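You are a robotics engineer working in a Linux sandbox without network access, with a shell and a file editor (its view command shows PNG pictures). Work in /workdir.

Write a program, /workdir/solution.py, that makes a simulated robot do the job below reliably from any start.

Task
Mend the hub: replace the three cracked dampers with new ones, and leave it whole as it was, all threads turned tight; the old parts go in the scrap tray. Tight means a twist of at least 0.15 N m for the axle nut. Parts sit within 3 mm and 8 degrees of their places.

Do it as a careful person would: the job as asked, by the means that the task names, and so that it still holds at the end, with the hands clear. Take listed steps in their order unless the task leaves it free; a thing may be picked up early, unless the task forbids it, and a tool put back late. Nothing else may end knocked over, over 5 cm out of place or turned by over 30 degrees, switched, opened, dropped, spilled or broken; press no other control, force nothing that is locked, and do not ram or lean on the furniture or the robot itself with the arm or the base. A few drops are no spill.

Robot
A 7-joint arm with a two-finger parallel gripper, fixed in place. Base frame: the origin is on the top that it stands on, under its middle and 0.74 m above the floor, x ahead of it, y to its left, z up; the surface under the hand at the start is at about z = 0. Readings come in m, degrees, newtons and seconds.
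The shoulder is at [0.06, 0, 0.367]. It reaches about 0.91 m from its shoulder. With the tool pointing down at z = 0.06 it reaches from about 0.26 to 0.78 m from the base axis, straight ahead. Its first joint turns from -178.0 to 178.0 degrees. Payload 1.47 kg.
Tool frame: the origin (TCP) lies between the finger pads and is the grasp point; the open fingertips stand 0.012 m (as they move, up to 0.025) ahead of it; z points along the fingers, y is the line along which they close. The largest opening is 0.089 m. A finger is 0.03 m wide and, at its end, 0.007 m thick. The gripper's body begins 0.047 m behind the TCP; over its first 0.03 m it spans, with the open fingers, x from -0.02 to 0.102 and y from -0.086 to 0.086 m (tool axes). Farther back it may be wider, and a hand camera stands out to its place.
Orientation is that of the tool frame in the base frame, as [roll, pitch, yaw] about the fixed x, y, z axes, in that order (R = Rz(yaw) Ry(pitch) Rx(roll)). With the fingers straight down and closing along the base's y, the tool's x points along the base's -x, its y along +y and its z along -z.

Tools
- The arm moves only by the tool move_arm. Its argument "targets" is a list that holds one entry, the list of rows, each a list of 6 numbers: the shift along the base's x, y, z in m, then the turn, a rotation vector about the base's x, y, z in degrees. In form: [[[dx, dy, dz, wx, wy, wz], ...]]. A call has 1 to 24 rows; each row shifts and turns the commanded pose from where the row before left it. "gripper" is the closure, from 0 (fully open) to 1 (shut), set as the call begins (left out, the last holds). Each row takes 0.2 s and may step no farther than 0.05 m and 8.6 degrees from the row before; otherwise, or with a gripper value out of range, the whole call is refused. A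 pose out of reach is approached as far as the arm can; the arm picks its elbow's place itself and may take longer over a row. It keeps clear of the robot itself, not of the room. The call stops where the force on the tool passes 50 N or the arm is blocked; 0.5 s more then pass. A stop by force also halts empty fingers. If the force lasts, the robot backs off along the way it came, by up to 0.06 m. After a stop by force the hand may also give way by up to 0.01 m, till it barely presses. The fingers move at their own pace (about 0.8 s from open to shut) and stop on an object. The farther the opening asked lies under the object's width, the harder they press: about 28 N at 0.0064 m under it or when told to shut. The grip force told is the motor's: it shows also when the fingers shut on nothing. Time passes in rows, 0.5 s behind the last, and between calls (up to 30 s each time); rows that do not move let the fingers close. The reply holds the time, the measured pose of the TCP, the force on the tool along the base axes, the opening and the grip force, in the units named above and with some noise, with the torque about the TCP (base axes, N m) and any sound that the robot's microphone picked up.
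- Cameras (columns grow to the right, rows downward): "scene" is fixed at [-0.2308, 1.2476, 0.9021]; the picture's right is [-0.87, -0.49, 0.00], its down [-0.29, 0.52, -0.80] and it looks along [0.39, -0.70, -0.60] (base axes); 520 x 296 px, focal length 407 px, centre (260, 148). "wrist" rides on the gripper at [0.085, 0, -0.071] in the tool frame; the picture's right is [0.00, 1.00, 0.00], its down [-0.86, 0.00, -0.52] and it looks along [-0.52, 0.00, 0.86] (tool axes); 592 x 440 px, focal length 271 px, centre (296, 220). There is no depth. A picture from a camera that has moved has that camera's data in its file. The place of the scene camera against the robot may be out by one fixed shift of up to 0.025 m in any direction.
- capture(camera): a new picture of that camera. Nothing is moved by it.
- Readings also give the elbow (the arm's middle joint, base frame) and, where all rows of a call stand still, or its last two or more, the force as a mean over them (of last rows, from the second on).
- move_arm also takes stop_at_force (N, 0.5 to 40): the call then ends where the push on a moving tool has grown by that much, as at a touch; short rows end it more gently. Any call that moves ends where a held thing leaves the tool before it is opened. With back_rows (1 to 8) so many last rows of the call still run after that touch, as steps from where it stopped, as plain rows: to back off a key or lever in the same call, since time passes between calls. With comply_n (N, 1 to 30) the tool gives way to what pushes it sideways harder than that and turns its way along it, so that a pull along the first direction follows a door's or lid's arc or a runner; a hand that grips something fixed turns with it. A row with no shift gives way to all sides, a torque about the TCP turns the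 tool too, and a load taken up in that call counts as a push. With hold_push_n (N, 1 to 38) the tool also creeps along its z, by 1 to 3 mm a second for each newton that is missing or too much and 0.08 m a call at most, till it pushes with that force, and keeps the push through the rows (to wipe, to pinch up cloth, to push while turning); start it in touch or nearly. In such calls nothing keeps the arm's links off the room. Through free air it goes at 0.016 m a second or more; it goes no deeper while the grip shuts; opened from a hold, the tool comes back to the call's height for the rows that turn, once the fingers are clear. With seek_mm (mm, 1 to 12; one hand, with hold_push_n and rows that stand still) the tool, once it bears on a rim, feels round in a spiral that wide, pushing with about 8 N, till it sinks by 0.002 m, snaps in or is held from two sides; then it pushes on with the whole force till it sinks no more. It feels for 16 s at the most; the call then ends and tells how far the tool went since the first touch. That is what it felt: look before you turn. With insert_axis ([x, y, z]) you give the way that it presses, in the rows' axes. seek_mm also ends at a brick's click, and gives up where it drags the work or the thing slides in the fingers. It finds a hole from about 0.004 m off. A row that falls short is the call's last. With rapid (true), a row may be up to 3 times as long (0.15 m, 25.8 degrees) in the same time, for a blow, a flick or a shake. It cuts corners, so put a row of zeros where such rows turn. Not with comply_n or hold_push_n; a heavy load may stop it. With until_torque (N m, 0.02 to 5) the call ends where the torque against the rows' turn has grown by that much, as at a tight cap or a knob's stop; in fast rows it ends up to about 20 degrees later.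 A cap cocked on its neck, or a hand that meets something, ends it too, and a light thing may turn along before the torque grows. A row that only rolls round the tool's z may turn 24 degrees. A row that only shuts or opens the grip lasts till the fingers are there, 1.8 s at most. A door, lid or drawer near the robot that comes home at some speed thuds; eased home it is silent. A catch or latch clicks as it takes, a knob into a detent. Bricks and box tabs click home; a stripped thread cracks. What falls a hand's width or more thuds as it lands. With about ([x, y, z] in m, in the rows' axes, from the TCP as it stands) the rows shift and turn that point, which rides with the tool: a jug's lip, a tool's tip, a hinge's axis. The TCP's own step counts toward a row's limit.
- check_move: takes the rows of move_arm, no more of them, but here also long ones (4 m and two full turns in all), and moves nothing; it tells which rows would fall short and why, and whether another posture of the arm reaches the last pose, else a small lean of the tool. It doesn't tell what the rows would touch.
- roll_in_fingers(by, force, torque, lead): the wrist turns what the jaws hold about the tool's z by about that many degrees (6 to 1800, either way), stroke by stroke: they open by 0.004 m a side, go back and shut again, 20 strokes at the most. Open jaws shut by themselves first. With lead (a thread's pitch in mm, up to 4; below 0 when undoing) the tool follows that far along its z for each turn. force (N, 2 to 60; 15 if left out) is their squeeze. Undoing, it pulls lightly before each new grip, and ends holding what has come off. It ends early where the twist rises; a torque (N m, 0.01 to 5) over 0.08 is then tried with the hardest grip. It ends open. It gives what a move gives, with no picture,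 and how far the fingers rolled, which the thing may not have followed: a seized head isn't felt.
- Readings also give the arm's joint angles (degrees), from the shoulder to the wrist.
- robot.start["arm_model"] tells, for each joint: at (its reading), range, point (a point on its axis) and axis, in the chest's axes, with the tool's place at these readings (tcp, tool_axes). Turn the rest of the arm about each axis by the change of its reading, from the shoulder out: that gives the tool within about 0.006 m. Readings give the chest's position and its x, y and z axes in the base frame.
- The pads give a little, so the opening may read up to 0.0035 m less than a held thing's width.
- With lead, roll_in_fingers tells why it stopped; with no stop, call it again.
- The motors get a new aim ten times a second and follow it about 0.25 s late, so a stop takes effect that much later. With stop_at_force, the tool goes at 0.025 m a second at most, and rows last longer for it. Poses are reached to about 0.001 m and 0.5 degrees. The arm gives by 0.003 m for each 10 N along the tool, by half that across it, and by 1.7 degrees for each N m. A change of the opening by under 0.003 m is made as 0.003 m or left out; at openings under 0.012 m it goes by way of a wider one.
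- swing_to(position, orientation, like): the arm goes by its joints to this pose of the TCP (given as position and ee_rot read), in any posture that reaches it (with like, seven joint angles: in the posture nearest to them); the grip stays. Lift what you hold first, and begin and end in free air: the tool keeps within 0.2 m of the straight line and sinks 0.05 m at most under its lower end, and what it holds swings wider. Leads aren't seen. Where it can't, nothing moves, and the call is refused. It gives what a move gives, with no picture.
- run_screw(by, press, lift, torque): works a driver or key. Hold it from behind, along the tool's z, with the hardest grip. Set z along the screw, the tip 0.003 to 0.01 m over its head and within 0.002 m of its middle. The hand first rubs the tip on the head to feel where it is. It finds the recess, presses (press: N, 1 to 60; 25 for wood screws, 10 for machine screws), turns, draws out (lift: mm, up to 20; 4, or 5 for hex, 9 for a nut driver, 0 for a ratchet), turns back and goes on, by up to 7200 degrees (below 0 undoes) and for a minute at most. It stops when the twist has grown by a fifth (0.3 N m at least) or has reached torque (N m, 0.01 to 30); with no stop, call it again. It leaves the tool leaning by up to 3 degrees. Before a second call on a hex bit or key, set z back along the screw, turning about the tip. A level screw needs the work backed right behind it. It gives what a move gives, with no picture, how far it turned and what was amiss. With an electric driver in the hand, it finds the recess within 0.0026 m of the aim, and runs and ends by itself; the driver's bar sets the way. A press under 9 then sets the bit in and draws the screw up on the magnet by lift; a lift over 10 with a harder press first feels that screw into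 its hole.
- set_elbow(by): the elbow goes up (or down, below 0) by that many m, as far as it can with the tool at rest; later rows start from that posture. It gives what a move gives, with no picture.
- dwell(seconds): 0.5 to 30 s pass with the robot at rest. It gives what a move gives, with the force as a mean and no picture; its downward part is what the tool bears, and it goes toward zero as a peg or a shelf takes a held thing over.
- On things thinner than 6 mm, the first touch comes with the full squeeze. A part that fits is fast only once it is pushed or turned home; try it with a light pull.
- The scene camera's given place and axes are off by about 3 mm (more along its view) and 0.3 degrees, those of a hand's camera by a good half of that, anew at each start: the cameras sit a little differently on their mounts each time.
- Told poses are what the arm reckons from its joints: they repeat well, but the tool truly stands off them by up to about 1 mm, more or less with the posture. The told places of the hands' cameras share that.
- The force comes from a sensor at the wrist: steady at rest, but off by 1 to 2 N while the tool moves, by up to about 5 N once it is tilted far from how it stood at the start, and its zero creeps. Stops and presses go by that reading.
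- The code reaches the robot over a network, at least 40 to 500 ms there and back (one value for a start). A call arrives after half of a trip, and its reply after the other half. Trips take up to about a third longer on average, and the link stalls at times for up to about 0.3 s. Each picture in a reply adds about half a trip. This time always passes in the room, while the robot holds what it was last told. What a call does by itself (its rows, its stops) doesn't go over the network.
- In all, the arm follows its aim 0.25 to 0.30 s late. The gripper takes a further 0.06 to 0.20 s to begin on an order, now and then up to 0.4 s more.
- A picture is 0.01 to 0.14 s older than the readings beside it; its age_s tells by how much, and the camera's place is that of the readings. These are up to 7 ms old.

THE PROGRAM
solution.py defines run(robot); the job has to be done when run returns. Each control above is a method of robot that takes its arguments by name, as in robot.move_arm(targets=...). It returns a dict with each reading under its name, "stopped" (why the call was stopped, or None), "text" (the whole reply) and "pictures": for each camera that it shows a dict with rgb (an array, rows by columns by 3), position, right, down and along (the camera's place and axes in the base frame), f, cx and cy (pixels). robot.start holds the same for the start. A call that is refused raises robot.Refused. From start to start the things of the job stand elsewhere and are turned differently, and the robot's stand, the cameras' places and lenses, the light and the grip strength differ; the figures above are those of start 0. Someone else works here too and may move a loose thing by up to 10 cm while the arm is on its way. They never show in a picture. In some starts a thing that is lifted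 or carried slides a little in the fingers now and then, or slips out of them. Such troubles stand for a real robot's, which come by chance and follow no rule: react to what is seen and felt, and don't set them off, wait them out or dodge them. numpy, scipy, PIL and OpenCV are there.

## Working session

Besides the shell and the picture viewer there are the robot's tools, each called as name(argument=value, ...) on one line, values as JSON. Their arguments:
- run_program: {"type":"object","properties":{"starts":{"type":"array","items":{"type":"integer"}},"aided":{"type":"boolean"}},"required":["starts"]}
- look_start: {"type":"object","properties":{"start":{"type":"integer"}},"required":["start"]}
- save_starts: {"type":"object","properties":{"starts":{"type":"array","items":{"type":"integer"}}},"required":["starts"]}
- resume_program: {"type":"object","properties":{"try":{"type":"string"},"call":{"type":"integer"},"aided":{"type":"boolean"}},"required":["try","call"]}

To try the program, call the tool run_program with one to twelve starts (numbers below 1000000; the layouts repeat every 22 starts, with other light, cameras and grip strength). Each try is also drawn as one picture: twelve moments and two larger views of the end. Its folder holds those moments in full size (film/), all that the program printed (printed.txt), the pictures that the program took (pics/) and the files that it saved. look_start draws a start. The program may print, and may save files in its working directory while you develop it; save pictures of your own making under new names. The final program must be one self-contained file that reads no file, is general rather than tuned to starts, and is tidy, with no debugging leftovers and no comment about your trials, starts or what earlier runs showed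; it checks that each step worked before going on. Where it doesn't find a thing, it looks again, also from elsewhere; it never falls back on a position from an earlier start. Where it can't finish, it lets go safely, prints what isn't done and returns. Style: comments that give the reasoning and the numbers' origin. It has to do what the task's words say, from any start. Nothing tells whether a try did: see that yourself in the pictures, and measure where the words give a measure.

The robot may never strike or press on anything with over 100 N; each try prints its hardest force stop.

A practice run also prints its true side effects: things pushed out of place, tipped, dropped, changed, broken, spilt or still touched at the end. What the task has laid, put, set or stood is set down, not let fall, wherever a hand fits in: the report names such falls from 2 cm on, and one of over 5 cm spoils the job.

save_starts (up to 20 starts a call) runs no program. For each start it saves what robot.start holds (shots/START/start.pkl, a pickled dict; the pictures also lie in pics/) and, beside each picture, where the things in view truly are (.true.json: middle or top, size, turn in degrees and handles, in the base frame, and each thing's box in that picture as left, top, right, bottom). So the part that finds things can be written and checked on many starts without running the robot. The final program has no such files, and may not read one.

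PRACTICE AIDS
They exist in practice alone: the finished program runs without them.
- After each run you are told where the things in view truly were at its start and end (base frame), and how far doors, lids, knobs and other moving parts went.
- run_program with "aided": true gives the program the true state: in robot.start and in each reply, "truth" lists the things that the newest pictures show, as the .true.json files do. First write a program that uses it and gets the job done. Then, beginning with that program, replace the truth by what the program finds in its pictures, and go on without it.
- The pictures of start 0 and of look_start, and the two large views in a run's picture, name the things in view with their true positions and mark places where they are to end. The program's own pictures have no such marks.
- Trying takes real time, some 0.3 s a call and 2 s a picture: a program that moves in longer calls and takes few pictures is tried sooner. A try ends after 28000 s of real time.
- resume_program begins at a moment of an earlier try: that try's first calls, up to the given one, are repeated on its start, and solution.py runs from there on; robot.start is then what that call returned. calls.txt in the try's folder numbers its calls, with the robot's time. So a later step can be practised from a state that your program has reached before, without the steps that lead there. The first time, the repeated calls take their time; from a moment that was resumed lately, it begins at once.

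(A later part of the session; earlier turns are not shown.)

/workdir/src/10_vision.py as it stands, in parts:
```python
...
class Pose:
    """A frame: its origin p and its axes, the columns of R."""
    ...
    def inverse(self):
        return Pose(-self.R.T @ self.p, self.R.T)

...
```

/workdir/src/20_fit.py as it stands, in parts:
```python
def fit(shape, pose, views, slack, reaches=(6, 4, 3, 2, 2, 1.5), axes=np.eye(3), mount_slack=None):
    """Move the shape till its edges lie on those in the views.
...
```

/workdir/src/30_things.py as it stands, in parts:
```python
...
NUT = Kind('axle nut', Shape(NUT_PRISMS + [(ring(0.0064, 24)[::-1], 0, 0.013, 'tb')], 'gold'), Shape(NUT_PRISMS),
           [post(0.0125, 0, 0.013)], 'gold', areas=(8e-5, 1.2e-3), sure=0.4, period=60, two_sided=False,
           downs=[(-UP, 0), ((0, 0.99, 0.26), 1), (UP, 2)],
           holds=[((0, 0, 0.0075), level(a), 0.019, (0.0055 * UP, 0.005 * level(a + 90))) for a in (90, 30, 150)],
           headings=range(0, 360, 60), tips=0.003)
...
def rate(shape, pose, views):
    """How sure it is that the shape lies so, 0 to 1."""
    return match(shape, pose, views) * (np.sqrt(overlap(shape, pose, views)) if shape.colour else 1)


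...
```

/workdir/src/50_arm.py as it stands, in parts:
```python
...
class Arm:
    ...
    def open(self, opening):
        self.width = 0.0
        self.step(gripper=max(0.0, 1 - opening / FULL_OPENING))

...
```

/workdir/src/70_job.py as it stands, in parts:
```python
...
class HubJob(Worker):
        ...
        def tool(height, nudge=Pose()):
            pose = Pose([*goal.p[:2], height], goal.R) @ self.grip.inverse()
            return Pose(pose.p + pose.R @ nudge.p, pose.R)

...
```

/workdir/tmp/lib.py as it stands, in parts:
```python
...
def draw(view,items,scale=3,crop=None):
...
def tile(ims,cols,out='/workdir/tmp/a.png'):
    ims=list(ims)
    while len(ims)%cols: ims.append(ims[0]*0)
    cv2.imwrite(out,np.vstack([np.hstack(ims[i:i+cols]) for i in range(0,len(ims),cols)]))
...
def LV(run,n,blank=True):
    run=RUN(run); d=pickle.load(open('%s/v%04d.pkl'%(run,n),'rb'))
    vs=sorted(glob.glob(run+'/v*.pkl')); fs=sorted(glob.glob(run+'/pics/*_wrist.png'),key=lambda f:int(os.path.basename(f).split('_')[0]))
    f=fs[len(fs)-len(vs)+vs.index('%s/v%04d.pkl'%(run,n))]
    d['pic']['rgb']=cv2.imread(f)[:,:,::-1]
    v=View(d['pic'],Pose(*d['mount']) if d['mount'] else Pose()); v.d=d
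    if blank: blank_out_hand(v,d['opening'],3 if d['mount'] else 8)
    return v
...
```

View /workdir/runs/021_start7/film.png

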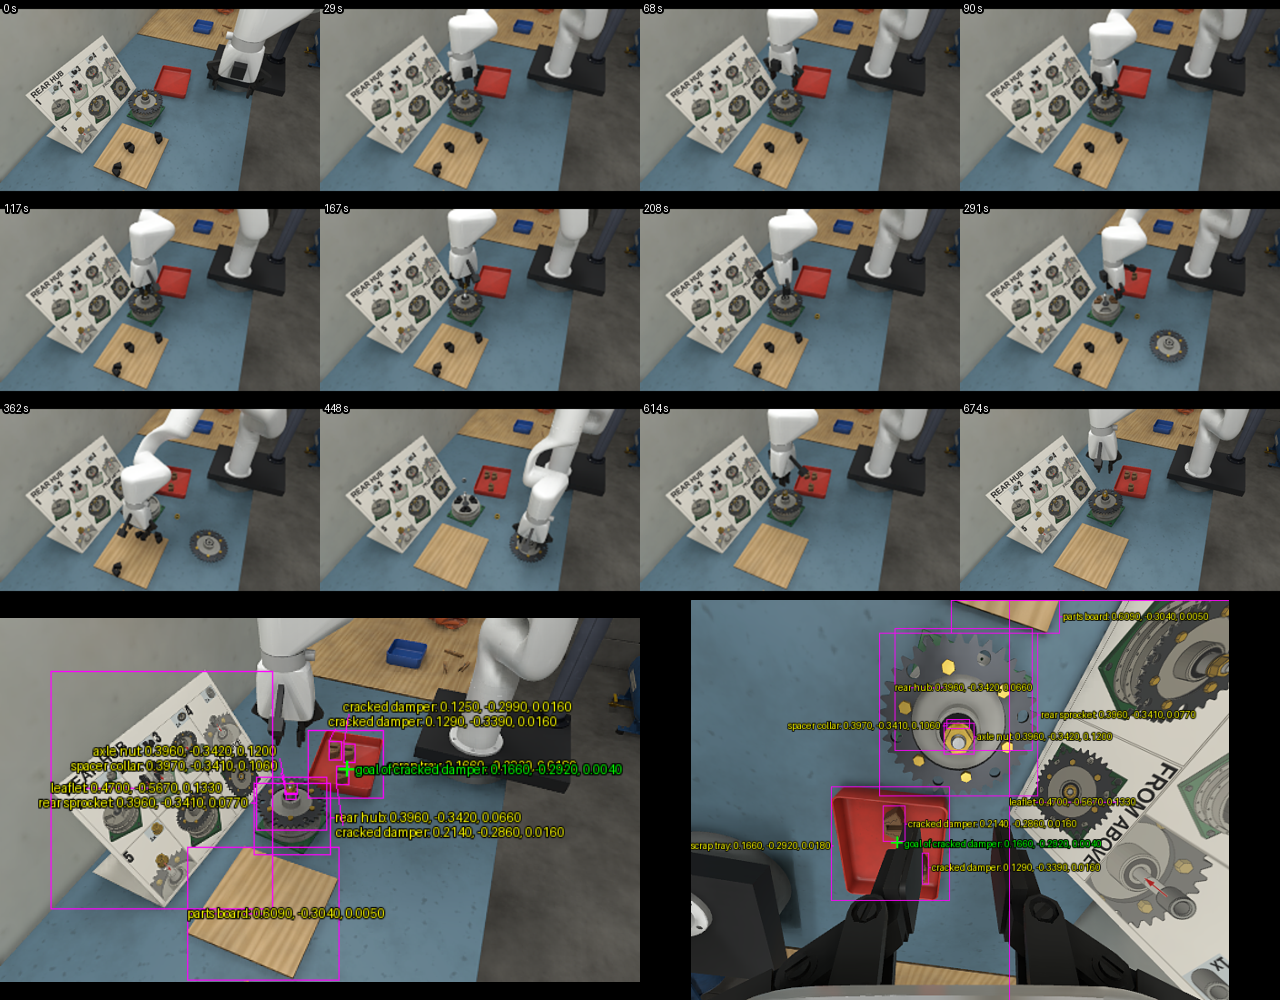

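```bash
cd /workdir && for s in 7 9; do echo == $s; grep -A2 "measure_grip" runs/021_start$s/log.txt | grep -E "= \(" | cut -c1-150; done; grep -B12 -A22 "part slipped" runs/021_start7/log.txt | cut -c1-200
```

```text
== 7
 164.8   98        = (-0.26 0.17 30.53 | [ 0.2 -0.3 -0.9]) rate 0.77 TRUTH d=[ 0.3 -0.4 -0.3] yaw 54.0 tilt 0
 170.5  102        = (-0.39 0.18 30.69 | [ 0.2 -0.3 -0.6]) rate 0.70 TRUTH d=[-0.5 -0.4 -0.9] yaw -17.0 tilt 0
 190.0  115        = (0.31 0.21 27.46 | [-0.1 -0.6  0.1]) rate 0.67 TRUTH d=[-0.6  0.2 -0.1] yaw 172.0 tilt 0
 194.4  119        = (0.22 0.08 27.51 | [-0.2 -0.2  0.1]) rate 0.68 TRUTH d=[-0.   0.2 -0.1] yaw 122.0 tilt 0
 238.9  147        = (0.73 0.11 51.82 | [0.1 2.4 0. ]) rate 0.77 TRUTH d=[-0.  -0.1  0.1] yaw -96.0 tilt 2
 243.8  151        = (0.76 0.14 51.79 | [0.2 2.4 0. ]) rate 0.78 TRUTH d=[-0.2  0.2 -0.1] yaw -50.0 tilt 0
 269.9  167        = (-7.48 0.14 38.25 | [ 0.2 -0.8  0.1]) rate 0.59 TRUTH d=[-0.1  0.2  0.2] yaw 24.0 tilt 0
 275.3  171        = (-7.65 0.15 38.22 | [ 0.2 -1.7  0. ]) rate 0.74 TRUTH d=[-0.5 -0.2 -0.1] yaw -78.0 tilt 1
 296.3  183        = (-7.37 0.23 38.40 | [-0.3 -0.9 -0.1]) rate 0.72 TRUTH d=[ 0.3 -0.2 -0.4] yaw 144.0 tilt 0
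 302.9  187        = (-7.35 0.29 38.29 | [-0.2 -1.3 -0.1]) rate 0.74 TRUTH d=[0.3 0.4 0. ] yaw -77.0 tilt 1
 325.0  201        = (-6.61 0.24 38.18 | [ 0.  -0.7 -0.2]) rate 0.74 TRUTH d=[-0.2  0.2 -0.8] yaw -96.0 tilt 0
 329.7  205        = (-6.63 0.17 38.22 | [ 0.1 -0.9 -0.2]) rate 0.63 TRUTH d=[-0.3 -0.1 -0.2] yaw -78.0 tilt 1
 367.7  231          = (-8.12 0.32 38.18 | [-0.1 -1.  -0.2]) rate 0.87 TRUTH d=[-0.3 -0.4  0.4] yaw -8.0 tilt 0
 372.4  235        = (-8.13 0.31 38.15 | [-0.1 -1.3 -0.3]) rate 0.86 TRUTH d=[ 0.2 -0.3  0.1] yaw 24.0 tilt 1
 392.3  248          = (-8.09 0.22 38.35 | [ 0.  -1.1 -0.3]) rate 0.92 TRUTH d=[ 0.   0.2 -0.3] yaw 103.0 tilt 0
 402.5  252        = (-7.94 0.26 38.29 | [ 0.1 -0.6 -0.2]) rate 0.81 TRUTH d=[-0.2  0.4 -0.3] yaw 144.0 tilt 1
 425.5  267          = (-8.09 0.18 38.43 | [ 0.1 -1.  -0.1]) rate 0.91 TRUTH d=[-0.5 -0.   0.2] yaw -51.0 tilt 0
 430.2  271        = (-7.91 0.21 38.16 | [ 0.2 -0.8 -0.1]) rate 0.77 TRUTH d=[-0.3  0.1 -0.4] yaw -96.0 tilt 1
 451.4  286          = (-0.21 0.16 51.12 | [ 0.1 -0.2  0.1]) rate 0.78 TRUTH d=[0.3 0.1 0.1] yaw -50.0 tilt 0
 456.5  290        = (-0.19 0.13 51.11 | [ 0.1 -0.2  0.1]) rate 0.77 TRUTH d=[-0.1  0.3 -0.4] yaw -96.0 tilt 0
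 486.0  306          = (0.07 0.09 27.81 | [-0.3 -0.2  0.2]) rate 0.68 TRUTH d=[-0.5 -0.3 -0.1] yaw 122.0 tilt 0
 490.4  310        = (0.09 0.24 27.58 | [-0.3 -1.4  0.2]) rate 0.65 TRUTH d=[-0.3  0.1 -0. ] yaw 179.0 tilt 1
 511.9  324          = (-4.51 0.28 31.53 | [ 0.1 -3.1 -0.4]) rate 0.68 TRUTH d=[-3.4  0.8 -3.9] yaw -17.0 tilt 0
 517.7  328        = (-4.61 0.11 31.52 | [ 0.1 -3.3 -0.5]) rate 0.71 TRUTH d=[-0.6 -3.6 -3.3] yaw 74.0 tilt 3
== 9
 179.5   95        = (1.54 0.24 28.10 | [ 0.1 -0.5  0.3]) rate 0.72 TRUTH d=[1.1 1.2 0.4] yaw 130.0 tilt 0
 187.4   99        = (1.07 0.16 28.46 | [ 0.2 -0.6 -0.3]) rate 0.76 TRUTH d=[-0.2 -1.2  0.6] yaw 0.0 tilt 1
 211.6  112        = (0.05 0.06 27.85 | [ 0.1 -0.2  0.1]) rate 0.66 TRUTH d=[-0.4 -0.7 -0.2] yaw -110.0 tilt 0
 216.5  116        = (-0.10 0.09 28.04 | [ 0.1 -0.1  0.1]) rate 0.80 TRUTH d=[-0.6 -0.   0.1] yaw -129.0 tilt 0
 242.9  130        = (-0.01 0.15 51.42 | [-0.  -0.1  1.3]) rate 0.75 TRUTH d=[-0.2 -0.1 -0.2] yaw -21.0 tilt 0
 250.3  134        = (-0.03 0.13 51.45 | [-0.  -0.1  1.3]) rate 0.74 TRUTH d=[ 0.2 -0.6 -0.1] yaw -54.0 tilt 0
 280.0  150        = (-7.25 0.21 38.84 | [-0.3 -0.7  0.8]) rate 0.52 TRUTH d=[-0.1 -0.6 -0.4] yaw -20.0 tilt 0
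 285.7  154        = (-7.20 0.00 38.81 | [-0.3 -0.9  0.8]) rate 0.56 TRUTH d=[-0.4 -0.3  0.1] yaw -73.0 tilt 1
 312.3  168        = (-7.48 0.01 38.59 | [ 0.1 -1.3  0.3]) rate 0.62 TRUTH d=[-0.7 -0.7 -0.4] yaw 100.0 tilt 0
 323.7  172        = (-7.28 -0.05 38.34 | [ 0.1 -1.3  0.4]) rate 0.53 TRUTH d=[-0.  -0.4  0.4] yaw -72.0 tilt 10
 345.9  184        = (-7.69 0.03 39.24 | [ 0.  -0.8  0.6]) rate 0.65 TRUTH d=[-0.2 -0.1 -0.1] yaw -140.0 tilt 0
 358.3  188        = (-7.70 0.06 39.26 | [ 0.  -1.5  0.4]) rate 0.75 TRUTH d=[-0.1 -0.9 -0. ] yaw 28.0 tilt 10
 385.7  203          = (-8.27 0.14 38.67 | [ 0.  -1.7 -0.4]) rate 0.86 TRUTH d=[ 0.1 -0.6 -0.5] yaw 85.0 tilt 0
 392.1  207        = (-8.23 0.09 38.78 | [ 0.  -1.7 -0.5]) rate 0.78 TRUTH d=[-0.2 -0.2 -0.5] yaw -20.0 tilt 1
 414.9  220          = (-8.95 0.06 38.39 | [ 0.2 -2.  -0.1]) rate 0.83 TRUTH d=[-0.2 -0.7 -0.1] yaw -68.0 tilt 0
 423.4  224        = (-9.01 0.07 38.59 | [ 0.3 -1.7  0. ]) rate 0.77 TRUTH d=[ 0.3 -0.2 -0.7] yaw 100.0 tilt 2
 446.8  237          = (-9.08 -0.04 38.19 | [ 0.1 -1.4 -1. ]) rate 0.87 TRUTH d=[ 0.1  0.  -0.1] yaw -45.0 tilt 1
 453.7  241        = (-9.01 -0.10 38.14 | [ 0.3 -1.1 -1. ]) rate 0.65 TRUTH d=[-0.2 -0.1 -1. ] yaw -140.0 tilt 2
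 476.3  254          = (-0.66 -0.04 51.69 | [ 0.2  0.  -0.1]) rate 0.74 TRUTH d=[-0.5 -0.1 -0.1] yaw -54.0 tilt 0
 483.7  258        = (-0.74 -0.03 51.74 | [ 0.2 -0.1 -0.1]) rate 0.77 TRUTH d=[ 0.4 -0.4 -0.1] yaw -20.0 tilt 0
 540.8  289          = (0.18 0.14 27.47 | [ 0.  0. -0.]) rate 0.66 TRUTH d=[-0.3 -1.   0.1] yaw -129.0 tilt 0
 546.4  293        = (-0.06 0.11 27.46 | [ 0.  -0.8 -0. ]) rate 0.60 TRUTH d=[-0.2 -0.6  0.3] yaw -70.0 tilt 0
 570.7  307          = (-0.22 0.12 28.47 | [ 0.  -1.2 -1.1]) rate 0.76 TRUTH d=[ 0.1 -0.2 -0.4] yaw 0.0 tilt 0
 577.6  311        = (-0.18 0.12 28.68 | [ 0.  -0.5 -0.1]) rate 0.55 TRUTH d=[-0.2 -0.5 -0.4] yaw 110.0 tilt 1
 203.0  124      choose_grasp sprocket 0
 203.0  124        = (0.0 0.0 51.6 | y-75.0 t180.0) w 0.042
 203.0  124      travel
 205.0  125        . move_arm d=3x [ 0.   0.  82.5] [-0.  0. -0.] -> [ 204.8 -438.4  170.1] e [-0.5  0.5  0.1] F [0.2, -0.3, -0.3] Mz 0.01 w 0.038 ff 0.1 
 206.3  126        . swing_to dq=1 q=[-44, 15, -1, 126, 0, 39, 5] -> [ 396.5 -341.3  175.1] e [0.5 0.4 0.1] F [0.5, -0.1, -0.3] Mz 0.0 w 0.038 ff 0.0 
 207.1  127        . move_arm d=1x [ 0.   0.  -7.4] [0. 0. 0.] -> [ 396.4 -341.9  168.1] e [ 0.4 -0.2  0.5] F [0.4, -0.1, -0.1] Mz -0.01 w 0.038 ff 0.1 
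 208.3  128      . move_arm gripper=0.35 d=1x [0. 0. 0.] [0. 0. 0.] -> [ 396.4 -341.9  168. ] e [ 0.4 -0.2  0.4] F [0.31, -0.11, -0.12] Mz 0.0 w 0.058 ff 0.1 
 210.0  129      . move_arm stop_at_force=4.0 d=5x [  0.   0. -25.] [0. 0. 0.] -> [ 396.1 -341.6  143. ] e [0.1 0.1 0.4] F [0.3, 0.1, -0.2] Mz -0.01 w 0.058 ff 0.0 
 212.4  130      . move_arm stop_at_force=4.0 d=9x [  0.   0. -35.] [0. 0. 0.] -> [ 395.8 -341.3  107.7] e [-0.2  0.4  0.1] F [0.2, -0.1, -0.2] Mz 0.0 w 0.058 ff 0.0 
 214.4  131      . move_arm gripper=1.0 d=1x [0. 0. 0.] [0. 0. 0.] -> [ 395.7 -341.3  107.8] e [-0.3  0.4  0.2] F [0.27, -0.05, -0.11] Mz -0.01 w 0.042 ff 28.3 
 214.4  131    lift sprocket 0.141
 216.8  132      . move_arm d=8x [ 0.  0. 85.] [0. 0. 0.] -> [ 395.9 -341.6  192.5] e [0. 0. 0.] F [0.1, 0.0, -0.3] Mz 0.0 w 0.0064 ff 2.8 stopped in row 8: the held thing left the tool; the commanded
 216.8  132      MISHAP the part slipped
 216.8  132  recover
 217.7  133    . move_arm gripper=1.0 d=1x [0. 0. 0.] [0. 0. 0.] -> [ 396.  -341.6  192.5] e [0.1 0.  0. ] F [0.06, 0.05, -0.22] Mz 0.0 w 0.0 ff 23.2 
 218.7  134    . move_arm gripper=0.82 d=1x [0. 0. 0.] [0. 0. 0.] -> [ 396.  -341.6  192.5] e [0.1 0.  0. ] F [0.05, 0.06, -0.23] Mz 0.0 w 0.0159 ff 0.1 
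 219.8  135    . move_arm d=2x [ 0.  0. 30.] [0. 0. 0.] -> [ 395.7 -341.5  222.5] e [-0.2  0.1  0. ] F [0.2, 0.1, -0.3] Mz -0.01 w 0.0159 ff 0.1 
 219.8  135  put_aside sprocket
 219.8  135    travel
 221.7  136      . swing_to dq=2 q=[-41, 12, -2, 128, 1, 41, 62] -> [ 402.1 -320.6  188.7] e [ 0.1 -0.4  0.3] F [0.2, 0.0, -0.2] Mz 0.0 w 0.0159 ff 0.1 
 221.7  137    capture
 221.7  137    travel
 225.4  138      . swing_to dq=1 q=[-50, 11, 2, 128, -1, 41, -62] -> [ 374.5 -347.4  188.6] e [ 0.1 -0.1  0.2] F [0.2, 0.1, -0.4] Mz 0.0 w 0.0159 ff 0.0 
 225.4  139    capture
 225.4  139    is_fitted sprocket
 225.4  139        best_fit (396.3 -341.9 56.2 | y23.6 t0.0) rating 0.78
 225.4  139      = True (396.0 -341.7 56.0 | y23.6 t0.0) TRUTH d=[0.  0.3 0. ] yaw -96.0 tilt 0
 225.4  139    pinch sprocket
 225.4  139      choose_grasp sprocket 0
 225.4  139        = (0.0 0.0 51.6 | y-75.0 t180.0) w 0.042
 225.4  139      travel
 228.4  140        . swing_to dq=1 q=[-44, 15, -2, 126, 0, 40, 6] -> [ 396.  -341.8  177.4] e [-0.  -0.1 -0.2] F [0.1, -0.1, -0.2] Mz 0.0 w 0.0159 ff 0.0 
 229.2  141        . move_arm d=1x [  0.   0. -10.] [0. 0. 0.] -> [ 396.3 -341.2  167.5] e [ 0.3  0.5 -0.1] F [0.2, 0.1, -0.1] Mz 0.0 w 0.0159 ff 0.0 
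 230.7  142      . move_arm gripper=0.35 d=1x [0. 0. 0.] [0. 0. 0.] -> [ 396.3 -341.2  167.6] e [0.3 0.5 0. ] F [0.14, 0.03, -0.21] Mz 0.0 w 0.0572 ff 0.0 
 232.3  143      . move_arm stop_at_force=4.0 d=5x [  0.   0. -25.] [0. 0. 0.] -> [ 396.6 -341.7  142.3] e [ 0.6  0.  -0.3] F [0.1, -0.2, -0.2] Mz 0.0 w 0.0572 ff 0.1 
```

```bash
cd /workdir && grep -B14 -A12 "missed the spacer" runs/021_start9/log.txt | cut -c1-200; sed -n '/#### STEP 17/,$p' runs/021_start9/log.txt | grep -vE "gripper=0.6|gripper=1.0|d=10x" | cut -c1-200 | sed -n '24,90p'
```

```text
 499.6  264      pinch spacer
 499.6  264        choose_grasp spacer 0
 499.6  264          = (0.0 0.0 27.8 | y-45.0 t180.0) w 0.022
 499.6  264        travel
 501.6  265          . move_arm d=1x [ 0.   0.  22.2] [0. 0. 0.] -> [ 253.  -525.2  189.8] e [ 0.4  0.6 -0.2] F [0.2, -0.4, -0.1] Mz -0.01 w 0.0576 ff 0.0 
 503.7  266          . swing_to dq=2 q=[-82, 22, -2, 112, 1, 46, -1] -> [ 116.5 -530.5  190.1] e [ 1.4 -0.   0.1] F [0.2, -0.4, 0.2] Mz -0.02 w 0.0576 ff 0.1 
 505.3  267          . move_arm d=4x [   0.     0.  -102.2] [0. 0. 0.] -> [ 116.  -530.6   88.4] e [ 0.9 -0.1  0.6] F [0.2, -0.4, 0.5] Mz -0.02 w 0.0576 ff 0.1 
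 507.5  268        . move_arm gripper=0.57 d=1x [0. 0. 0.] [0. 0. 0.] -> [ 114.6 -530.7   87.8] e [-0.5 -0.2 -0. ] F [0.2, -0.25, 0.17] Mz 0.0 w 0.0376 ff 0.0 
 507.5  268        confirm spacer
 507.5  269          capture
 507.5  269            best_fit (115.1 -530.7 0.0 | y-39.2 t0.0) rating 0.64
 507.5  269          =  (115.1 -530.7 0.0 | y-39.2 t0.0) TRUTH d=[ 0.1 -0.7  0. ] yaw -129.0 tilt 0
 510.3  270        . move_arm stop_at_force=4.0 d=5x [  0.   -0.2 -25. ] [-0.  -0.  -0.2] -> [ 115.  -531.    62.9] e [-0.1 -0.3  0.1] F [0.4, -0.2, 0.4] Mz -0.01 w 0.0376 ff 0.1 
 512.9  271        . move_arm stop_at_force=4.0 d=9x [ -0.  -0. -35.] [ 0.  0. -0.] -> [ 114.6 -530.6   37.1] e [-0.5  0.1  0. ] F [-0.8, -0.5, 1.7] Mz -0.01 w 0.0376 ff 0.1 stopped in row 9: TOUCH as
 512.9  271        MISHAP the jaws missed the spacer
 512.9  271  recover
 514.3  272    . move_arm gripper=0.4 d=1x [0. 0. 0.] [0. 0. 0.] -> [ 108.8 -529.8   35.3] e [0. 0. 0.] F [-4.58, -0.39, -0.29] Mz 0.01 w 0.0524 ff 0.1 
 515.6  273    . move_arm d=2x [ 0.1 -0.1 30. ] [0. 0. 0.] -> [ 115.3 -530.2   66.9] e [0. 0. 0.] F [0.0, -0.6, -0.2] Mz -0.02 w 0.0536 ff 0.0 
 515.6  273  fit_part spacer
 515.6  273    find spacer
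 515.6  273      travel
 516.6  274        . move_arm d=1x [ 0.   0.  23.1] [0. 0. 0.] -> [ 115.2 -530.    89.5] e [-0.1  0.2 -0.5] F [0.4, -0.6, -0.4] Mz -0.02 w 0.0536 ff 0.1 
 518.1  275        . swing_to dq=2 q=[-82, 21, -3, 104, 1, 54, -1] -> [ 117.7 -554.4  240.5] e [ 0.1  0.1 -0. ] F [0.7, -0.4, 0.1] Mz -0.01 w 0.0536 ff 0.2 
 518.1  276      capture
 518.1  276      examine spacer [ 0.115 -0.528  0.008]
 518.1  276        travel
 521.1  277          . swing_to dq=2 q=[-79, 27, -3, 117, 2, 36, 61] -> [ 129.8 -516.5  125.8] e [-0.3  0.3  0. ] F [-0.1, 0.0, -0.2] Mz -0.01 w 0.0536 ff 0.1 
 570.7  307    seat 0.131 0.127
 570.7  307      travel
 573.2  308        . move_arm d=3x [ 0.  0. 87.] [0. 0. 0.] -> [ 384.3 -558.   149.3] e [-0.3  1.  -0.7] F [0.0, 0.0, -0.2] Mz -0.01 w 0.0189 ff 27.7 
 576.6  309        . swing_to dq=0 q=[-71, 27, 0, 105, 1, 49, -121] -> [ 251.7 -525.8  184.6] e [ 0.1 -0.1  0.1] F [-0.3, 0.1, 0.1] Mz -0.02 w 0.0189 ff 28.0 
 577.6  310        . move_arm d=1x [  0.   0. -10.] [-0. -0. -0.] -> [ 251.3 -525.5  174.7] e [-0.3  0.2  0.2] F [0.0, -0.2, 0.3] Mz -0.01 w 0.0189 ff 27.9 
 577.6  311      capture
 577.6  311      measure_grip
 577.6  311          best_fit (249.9 -527.7 143.4 | y-129.6 t1.7) rating 0.62
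 577.6  311        = (-0.18 0.12 28.68 | [ 0.  -0.5 -0.1]) rate 0.55 TRUTH d=[-0.2 -0.5 -0.4] yaw 110.0 tilt 1
 577.6  311      can_seat
 577.6  311        = True
 580.1  312      . move_arm stop_at_force=8.0 d=3x [ 0.2  0.2 -9.8] [-0.5  0.4  1. ] -> [ 251.6 -524.9  164.4] e [-0.1  0.5 -0.3] F [0.2, -0.3, 0.2] Mz -0.01 w 0.0189 ff 28.1 
 582.7  313      . move_arm stop_at_force=4.0 d=14x [  0.   0. -28.] [ 0. -0.  0.] -> [ 251.8 -525.4  149.8] e [0.1 0.  0. ] F [0.0, -0.2, 0.4] Mz -0.02 w 0.0189 ff 28.2 stopped in row 9: TOUCH as was
 582.7  313      held_bottom
 582.7  313        = 121.1
 582.7  313      held_bottom
 582.7  313        = 121.1
 582.7  313      = above goal 7.1
 582.7  313    let_go
 585.9  315      . move_arm d=5x [-0.4 -0.4 60. ] [0. 0. 0.] -> [ 251.8 -525.5  210.1] e [0.4 0.4 0.3] F [0.1, -0.1, 0.1] Mz -0.02 w 0.0352 ff 0.0 
 585.9  315    pinch axle nut 120.0
 585.9  315      choose_grasp axle nut 120.0
 585.9  315        = (0.0 0.0 28.0 | y180.0 t180.0) w 0.019
 585.9  315      travel
 587.0  316        . swing_to dq=0 q=[-70, 24, 0, 105, 0, 51, -121] -> [ 251.7 -525.5  208.8] e [-0.2 -0.1 -0.3] F [0.1, -0.2, 0.0] Mz -0.03 w 0.0352 ff 0.2 
 589.8  318      . move_arm stop_at_force=4.0 d=5x [  0.   0. -25.] [0. 0. 0.] -> [ 251.4 -525.3  184.1] e [-0.5  0.1  0. ] F [0.2, -0.2, 0.5] Mz 0.0 w 0.0352 ff 0.1 
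 592.5  319      . move_arm stop_at_force=4.0 d=9x [  0.   0. -35.] [0. 0. 0.] -> [ 251.6 -525.4  149. ] e [-0.3  0.  -0.1] F [0.4, -0.3, 0.0] Mz -0.01 w 0.0352 ff 0.0 
 595.0  321    . move_arm d=1x [ 0.  0. -1.] [0. 0. 0.] -> [ 251.6 -525.5  149.3] e [-0.3 -0.1  1.2] F [-0.2, 0.9, 2.7] Mz -0.01 w 0.0189 ff 28.7 
 599.8  322    . move_arm rapid=1 until_torque=0.2 d=20x [ 0.   0.  -0.8] [   0.    0. -240.] -> [ 251.7 -525.4  148.4] e [-0.2  0.   1.2] F [0.9, -0.1, 0.5] Mz -0.04 w 0.0189 ff 28.3 
 610.3  326    . move_arm rapid=1 until_torque=0.2 d=20x [ 0.   0.  -0.8] [   0.    0. -240.] -> [ 252.3 -525.3  147.9] e [0.4 0.1 1.5] F [0.7, 0.0, 0.3] Mz 0.0 w 0.0189 ff 28.3 
 621.7  330    . move_arm rapid=1 until_torque=0.2 d=20x [ 0.   0.  -0.8] [   0.    0. -240.] -> [ 252.1 -525.2  147.1] e [0.2 0.2 1.5] F [0.6, -1.5, 0.1] Mz -0.03 w 0.0189 ff 27.6 
 633.4  334    . move_arm rapid=1 until_torque=0.2 d=20x [ 0.   0.  -0.8] [   0.    0. -240.] -> [ 251.7 -525.2  146.7] e [-0.2  0.2  2. ] F [0.2, -0.3, 0.2] Mz 0.01 w 0.0189 ff 28.1 
 644.0  338    . move_arm rapid=1 until_torque=0.2 d=20x [ 0.   0.  -0.8] [   0.    0. -240.] -> [ 251.8 -525.5  146.7] e [-0.1 -0.1  2.8] F [0.3, -0.1, 0.2] Mz -0.02 w 0.0189 ff 27.4 
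 655.2  342    . move_arm rapid=1 until_torque=0.2 d=20x [ 0.   0.  -0.8] [   0.    0. -240.] -> [ 251.6 -525.3  147. ] e [-0.3  0.1  3.9] F [0.9, -1.6, -2.0] Mz -0.03 w 0.0189 ff 27.8 
 667.4  346    . move_arm rapid=1 until_torque=0.2 d=20x [ 0.   0.  -0.8] [   0.    0. -240.] -> [ 251.9 -525.6  147. ] e [ 0.  -0.2  4.8] F [0.7, -1.5, 0.2] Mz -0.03 w 0.0189 ff 27.8 
 679.5  350    . move_arm rapid=1 until_torque=0.2 d=20x [ 0.   0.  -0.8] [   0.    0. -240.] -> [ 251.9 -525.4  146.9] e [ 0.1  0.3 -0.9] F [0.6, -1.4, 0.2] Mz -0.03 w 0.0189 ff 27.4 
 691.5  354    . move_arm rapid=1 until_torque=0.2 d=20x [ 0.   0.  -0.8] [   0.    0. -240.] -> [ 251.7 -525.3  146.9] e [-0.1  0.4 -0. ] F [0.5, -1.3, -2.4] Mz -0.02 w 0.0189 ff 28.1 
 699.0  358    . move_arm rapid=1 until_torque=0.2 d=20x [ 0.   0.  -0.8] [   0.    0. -240.] -> [ 252.1 -525.3  147.6] e [0. 0. 0.] F [-0.2, 0.5, 0.2] Mz -0.18 w 0.0192 ff 27.5 stopped in row 3: the 
 699.0  358    tighten 0.019
 700.0  359      . move_arm rapid=1 d=1x [ 0.  0. -0.] [ 0.   0.  -2.5] -> [ 252.2 -525.2  147.6] e [0.1 0.1 0. ] F [-0.2, 0.1, 0.1] Mz 0.26 w 0.0192 ff 28.0 
 701.1  360      . move_arm rapid=1 d=1x [ 0.  0. -0.] [ 0.   0.  -2.5] -> [ 252.2 -525.3  147.6] e [0.1 0.  0. ] F [0.0, 0.1, 0.2] Mz 0.27 w 0.0192 ff 27.8 
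 702.1  361      . move_arm rapid=1 d=1x [ 0.  0. -0.] [ 0.   0.  -2.5] -> [ 252.2 -525.3  147.6] e [0.1 0.  0. ] F [-0.1, -0.4, 0.2] Mz 0.32 w 0.0192 ff 28.1 
 703.2  362      . move_arm rapid=1 d=1x [ 0.  0. -0.] [ 0.   0.  -2.5] -> [ 252.2 -525.2  147.6] e [0.1 0.1 0. ] F [-0.5, 0.0, 0.4] Mz 0.29 w 0.0192 ff 27.7 
 704.2  363      . move_arm rapid=1 d=1x [ 0.  0. -0.] [ 0.   0.  -2.5] -> [ 252.3 -525.2  147.6] e [0.2 0.1 0. ] F [0.1, 0.2, 0.3] Mz 0.34 w 0.0192 ff 27.6 
 705.2  364      . move_arm rapid=1 d=1x [ 0.  0. -0.] [ 0.   0.  -2.5] -> [ 252.2 -525.3  147.6] e [0.1 0.  0.1] F [0.4, -0.1, 0.2] Mz 0.42 w 0.0196 ff 28.2 
 706.3  365      . move_arm rapid=1 d=1x [ 0.  0. -0.] [ 0.   0.  -2.5] -> [ 252.5 -524.9  147.5] e [ 0.4  0.4 -0. ] F [0.3, 0.1, 0.2] Mz 0.34 w 0.02 ff 27.9 
 707.6  366      . dwell seconds=0.5 -> [ 252.5 -524.9  147.5] e [ 0.4  0.4 -0. ] F [0.73, 0.13, 0.4] Mz 0.15 w 0.02 ff 27.8 
 708.9  367      . dwell seconds=0.5 -> [ 252.5 -524.9  147.5] e [ 0.4  0.4 -0. ] F [1.07, 0.25, 0.3] Mz 0.16 w 0.02 ff 27.9 
 710.2  368      . dwell seconds=0.5 -> [ 252.5 -524.9  147.5] e [ 0.4  0.4 -0. ] F [1.15, 0.3, 0.26] Mz 0.1 w 0.02 ff 28.1 
 711.5  369      . dwell seconds=0.5 -> [ 252.5 -524.9  147.5] e [ 0.4  0.4 -0. ] F [1.19, 0.32, 0.29] Mz 0.12 w 0.02 ff 27.7 
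 711.5  369      = False
 713.9  371    . move_arm d=1x [0. 0. 0.] [0. 0. 0.] -> [ 252.  -525.   147.5] e [-0.1  0.3 -0. ] F [0.21, -0.03, -0.05] Mz -0.01 w 0.0348 ff 0.0 
 716.4  373    . move_arm rapid=1 until_torque=0.2 d=20x [ 0.   0.  -0.8] [   0.    0. -240.] -> [ 251.8 -525.2  147.6] e [0. 0. 0.] F [-0.8, -0.5, 0.5] Mz 0.08 w 0.02 ff 27.8 stopped in row 2: the to
 716.4  373    tighten 0.02
 717.5  374      . move_arm rapid=1 d=1x [ 0.  0. -0.] [ 0.   0.  -2.5] -> [ 252.1 -525.1  147.6] e [0.3 0.1 0. ] F [-0.6, -0.5, -0.1] Mz 0.35 w 0.0204 ff 27.8 
 718.5  375      . move_arm rapid=1 d=1x [ 0.  0. -0.] [ 0.   0.  -2.5] -> [ 252.3 -525.4  147.6] e [ 0.5 -0.2  0. ] F [0.8, 0.2, 0.0] Mz 0.31 w 0.0204 ff 28.1 
 719.6  376      . move_arm rapid=1 d=1x [ 0.  0. -0.] [ 0.   0.  -2.5] -> [ 252.  -525.5  147.5] e [ 0.2 -0.3 -0.1] F [0.2, 0.1, -0.1] Mz 0.34 w 0.0208 ff 27.7 
 720.9  377      . dwell seconds=0.5 -> [ 252.  -525.5  147.5] e [ 0.2 -0.3 -0.1] F [0.14, 0.11, 0.35] Mz 0.2 w 0.0208 ff 28.4 
 722.2  378      . dwell seconds=0.5 -> [ 252.  -525.5  147.5] e [ 0.2 -0.3 -0.1] F [0.06, 0.1, 0.46] Mz 0.11 w 0.0208 ff 28.0 
 723.5  379      . dwell seconds=0.5 -> [ 252.  -525.5  147.5] e [ 0.2 -0.3 -0.1] F [0.03, 0.1, 0.33] Mz 0.14 w 0.0208 ff 28.2 
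 724.7  380      . dwell seconds=0.5 -> [ 252.  -525.5  147.5] e [ 0.2 -0.3 -0.1] F [-0.01, 0.1, 0.37] Mz 0.08 w 0.0208 ff 27.7 
 724.7  380      = False
 727.6  382    . move_arm d=3x [0. 0. 0.] [ 0.  0. 60.] -> [ 252.3 -525.1  147.3] e [ 0.5  0.1 -0.3] F [0.4, 0.0, 0.3] Mz -0.03 w 0.0348 ff 0.1 
 730.1  384    . move_arm rapid=1 until_torque=0.2 d=20x [ 0.   0.  -0.8] [   0.    0. -240.] -> [ 251.9 -525.3  147.3] e [0. 0. 0.] F [0.3, -1.9, 0.2] Mz 0.03 w 0.0212 ff 28.0 stopped in row 2: the t
 730.1  384    tighten 0.021
 731.1  385      . move_arm rapid=1 d=1x [ 0.  0. -0.] [ 0.   0.  -2.5] -> [ 252.1 -525.1  147.3] e [0.2 0.2 0. ] F [-0.3, -0.6, 0.3] Mz 0.31 w 0.0212 ff 27.7 
 732.2  386      . move_arm rapid=1 d=1x [ 0.  0. -0.] [ 0.   0.  -2.5] -> [ 252.2 -524.9  147.2] e [ 0.3  0.4 -0.1] F [0.0, 0.1, -0.2] Mz 0.29 w 0.0216 ff 28.1 
```

```bash
cd /workdir && cat > tmp/t9.py <<'E'
exec(open('/workdir/tmp/lib.py').read())
ims=[]
for run,n in (('021_start7',324),('021_start7',328),('021_start9',307),('021_start9',311),('021_start7',98),('021_start9',95)):
    v=LV(run,n); d=v.d; grip=Pose(*d['grip']); shape=NUT.held_shape
    t=[t for t in d['truth'] if t['name']=='axle nut'][0]
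    pose=v.tool@grip; axes=v.tool.R
    true=Pose(np.array(t['centre'])-pose.R@NUT.middle,pose.R)
    steady=fit(shape,true,[v],[0.001, 0.0005, 0.0003, 0.3, 1, 2], (4, 3, 2, 1.5), axes)[0]
    free=fit(shape,steady,[v],[0.003, 0.0005, 0.003, 0.3, 6, 2], axes=axes)[0]
    print(n,(v.tool.inverse()@true).p.round(4),(v.tool.inverse()@steady).p.round(4),'%.2f'%rate(shape,steady,[v]),(v.tool.inverse()@free).p.round(4),'%.2f'%rate(shape,free,[v]))
    ims.append(np.vstack([draw(v,[(shape,steady)],5,330),draw(v,[(shape,free)],5,330)]))
tile(ims,6)
E
python3 tmp/t9.py; grep -A25 "missed the spacer" runs/021_start9/log.txt | tail -14 | cut -c1-200
```

```text
324 [-0.0006  0.0001  0.0276] [-0.0003  0.0002  0.0278] 0.57 [-0.0045  0.0003  0.0315] 0.68
328 [-0.0008 -0.0003  0.0284] [-0.0011  0.0002  0.0284] 0.76 [-0.001   0.0002  0.0284] 0.75
307 [-0.0003  0.0001  0.028 ] [-0.0001  0.0001  0.0283] 0.75 [-0.0009  0.0001  0.0291] 0.73
311 [ 0.0002 -0.0001  0.0283] [0.     0.0001 0.0285] 0.54 [-0.0029  0.0001  0.031 ] 0.61
98 [-0.0001 -0.0003  0.0302] [-0.0001  0.0002  0.0304] 0.78 [-0.0007  0.0002  0.0309] 0.79
95 [ 0.0001 -0.0004  0.0285] [0.0009 0.0001 0.0287] 0.75 [0.0002 0.0001 0.0294] 0.72
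 521.1  277          . swing_to dq=2 q=[-79, 27, -3, 117, 2, 36, 61] -> [ 129.8 -516.5  125.8] e [-0.3  0.3  0. ] F [-0.1, 0.0, -0.2] Mz -0.01 w 0.0536 ff 0.1 
 521.1  278        capture
 521.1  278        travel
 525.3  279          . swing_to dq=0 q=[-85, 27, -1, 117, 0, 36, -62] -> [  97.3 -520.2  125.6] e [-0.1 -0.  -0.2] F [0.1, -0.2, 0.2] Mz -0.02 w 0.0536 ff 0.1 
 525.3  280        capture
 525.3  280          best_fit (115.0 -530.6 -1.0 | y7.7 t0.5) rating 0.65
 525.3  280        = True (115.1 -530.7 0.0 | y7.6 t0.0) TRUTH d=[ 0.1 -0.7  0. ] yaw -129.0 tilt 0
 525.3  280    take_for_seating spacer
 525.3  280      pinch spacer
 525.3  280        choose_grasp spacer 0
 525.3  280          = (-0.0 -0.0 27.8 | y-135.0 t180.0) w 0.022
 525.3  280        travel
 529.5  281          . swing_to dq=1 q=[-83, 34, -2, 113, 2, 33, 42] -> [ 115.3 -530.6   90.2] e [0.2 0.1 0.2] F [-0.3, -0.2, -0.1] Mz 0.0 w 0.0536 ff 0.0 
 530.6  282          . move_arm d=1x [ 0.   0.  -2.2] [0. 0. 0.] -> [ 115.1 -530.7   87.8] e [ 0. -0. -0.] F [0.0, -0.2, 0.2] Mz -0.01 w 0.0536 ff 0.0 
```

View /workdir/tmp/a.png

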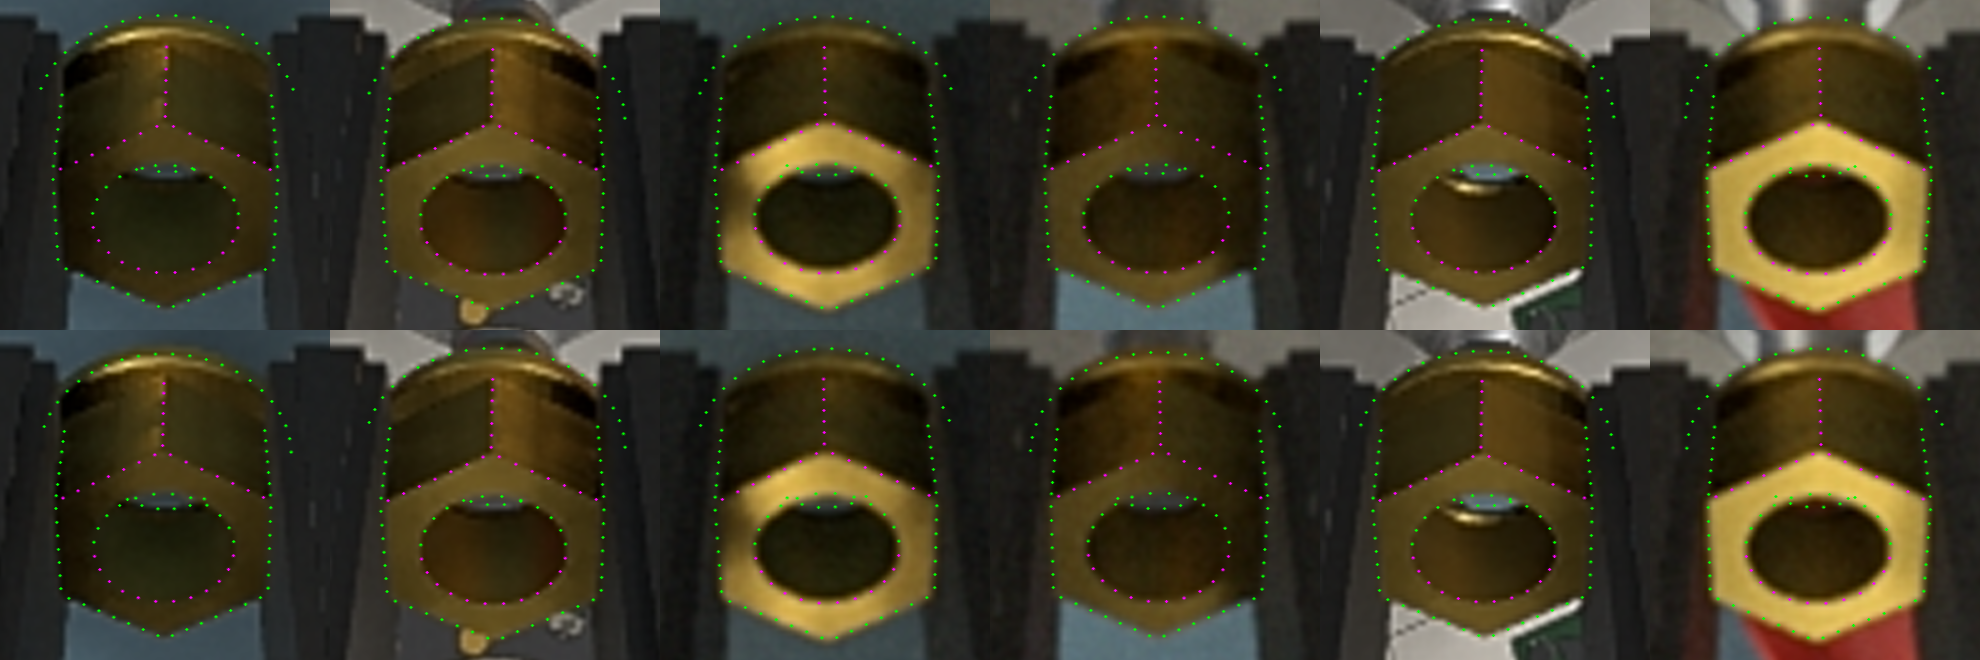

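```bash
cd /workdir && cat > tmp/t9.py <<'E'
exec(open('/workdir/tmp/lib.py').read())
ims=[]
for n in (269,276,278,280):
    v=LV('021_start9',n); ims.append(cv2.resize(v.rgb[:,:,::-1],None,fx=1.4,fy=1.4))
tile(ims,2)
print([(t['name'],t.get('centre')) for t in LV('021_start9',276).d['truth']])
E
python3 tmp/t9.py; grep -n "^27[0-3] " runs/021_start9/calls.txt; grep -A12 "^ 529.5  281" runs/021_start9/log.txt | cut -c1-220
```

```text
[('rear hub', [0.252, -0.525, 0.066]), ('rear sprocket', [0.252, -0.525, 0.077]), ('spacer collar', [0.115, -0.53, 0.008]), ('new damper', [0.246, -0.489, 0.058]), ('new damper', [0.287, -0.538, 0.058]), ('new damper', [0.223, -0.549, 0.058]), ('axle nut', [0.385, -0.559, 0.007]), ('cracked damper', [0.277, -0.671, 0.016]), ('hub scrap', None), ('scrap tray', [0.278, -0.733, 0.018]), ('parts board', [0.285, -0.278, 0.005])]
270:270 510.3 s move_arm
271:271 512.9 s move_arm
272:272 514.3 s move_arm
273:273 515.6 s move_arm
 529.5  281          . swing_to dq=1 q=[-83, 34, -2, 113, 2, 33, 42] -> [ 115.3 -530.6   90.2] e [0.2 0.1 0.2] F [-0.3, -0.2, -0.1] Mz 0.0 w 0.0536 ff 0.0 
 530.6  282          . move_arm d=1x [ 0.   0.  -2.2] [0. 0. 0.] -> [ 115.1 -530.7   87.8] e [ 0. -0. -0.] F [0.0, -0.2, 0.2] Mz -0.01 w 0.0536 ff 0.0 
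 532.4  283        . move_arm gripper=0.57 d=1x [0. 0. 0.] [0. 0. 0.] -> [ 115.1 -530.8   88. ] e [ 0.  -0.1  0.2] F [0.14, -0.17, 0.12] Mz 0.0 w 0.0376 ff 0.0 
 532.4  283        confirm spacer
 532.4  284          capture
 532.4  284            best_fit (114.9 -530.5 0.0 | y6.3 t0.0) rating 0.60
 532.4  284          =  (114.9 -530.5 0.0 | y6.3 t0.0) TRUTH d=[-0.1 -0.5  0. ] yaw -129.0 tilt 0
 535.4  285        . move_arm stop_at_force=4.0 d=6x [ -0.2   0.2 -25. ] [ 0.   0.  -1.3] -> [ 115.1 -530.8   62.4] e [ 0.2 -0.3 -0.4] F [0.4, -0.2, 0.2] Mz -0.01 w 0.0376 ff 0.1 
 538.0  286        . move_arm stop_at_force=4.0 d=9x [  0.  -0. -35.] [-0. -0.  0.] -> [ 115.1 -530.8   27.2] e [ 0.2 -0.3 -0.6] F [0.1, -0.3, 0.0] Mz -0.01 w 0.0376 ff 0.1 
 539.4  287        . move_arm gripper=1.0 d=1x [0. 0. 0.] [0. 0. 0.] -> [ 115.1 -530.8   27.4] e [ 0.2 -0.3 -0.4] F [0.14, -0.24, 0.38] Mz -0.01 w 0.022 ff 27.4 
 539.4  287      lift spacer 0.035
 540.8  288        . move_arm d=3x [ 0.  0. 35.] [0. 0. 0.] -> [ 114.7 -530.4   62.8] e [-0.2  0.1 -0. ] F [0.4, -0.6, -0.1] Mz -0.01 w 0.022 ff 28.6 
 540.8  289        capture
```

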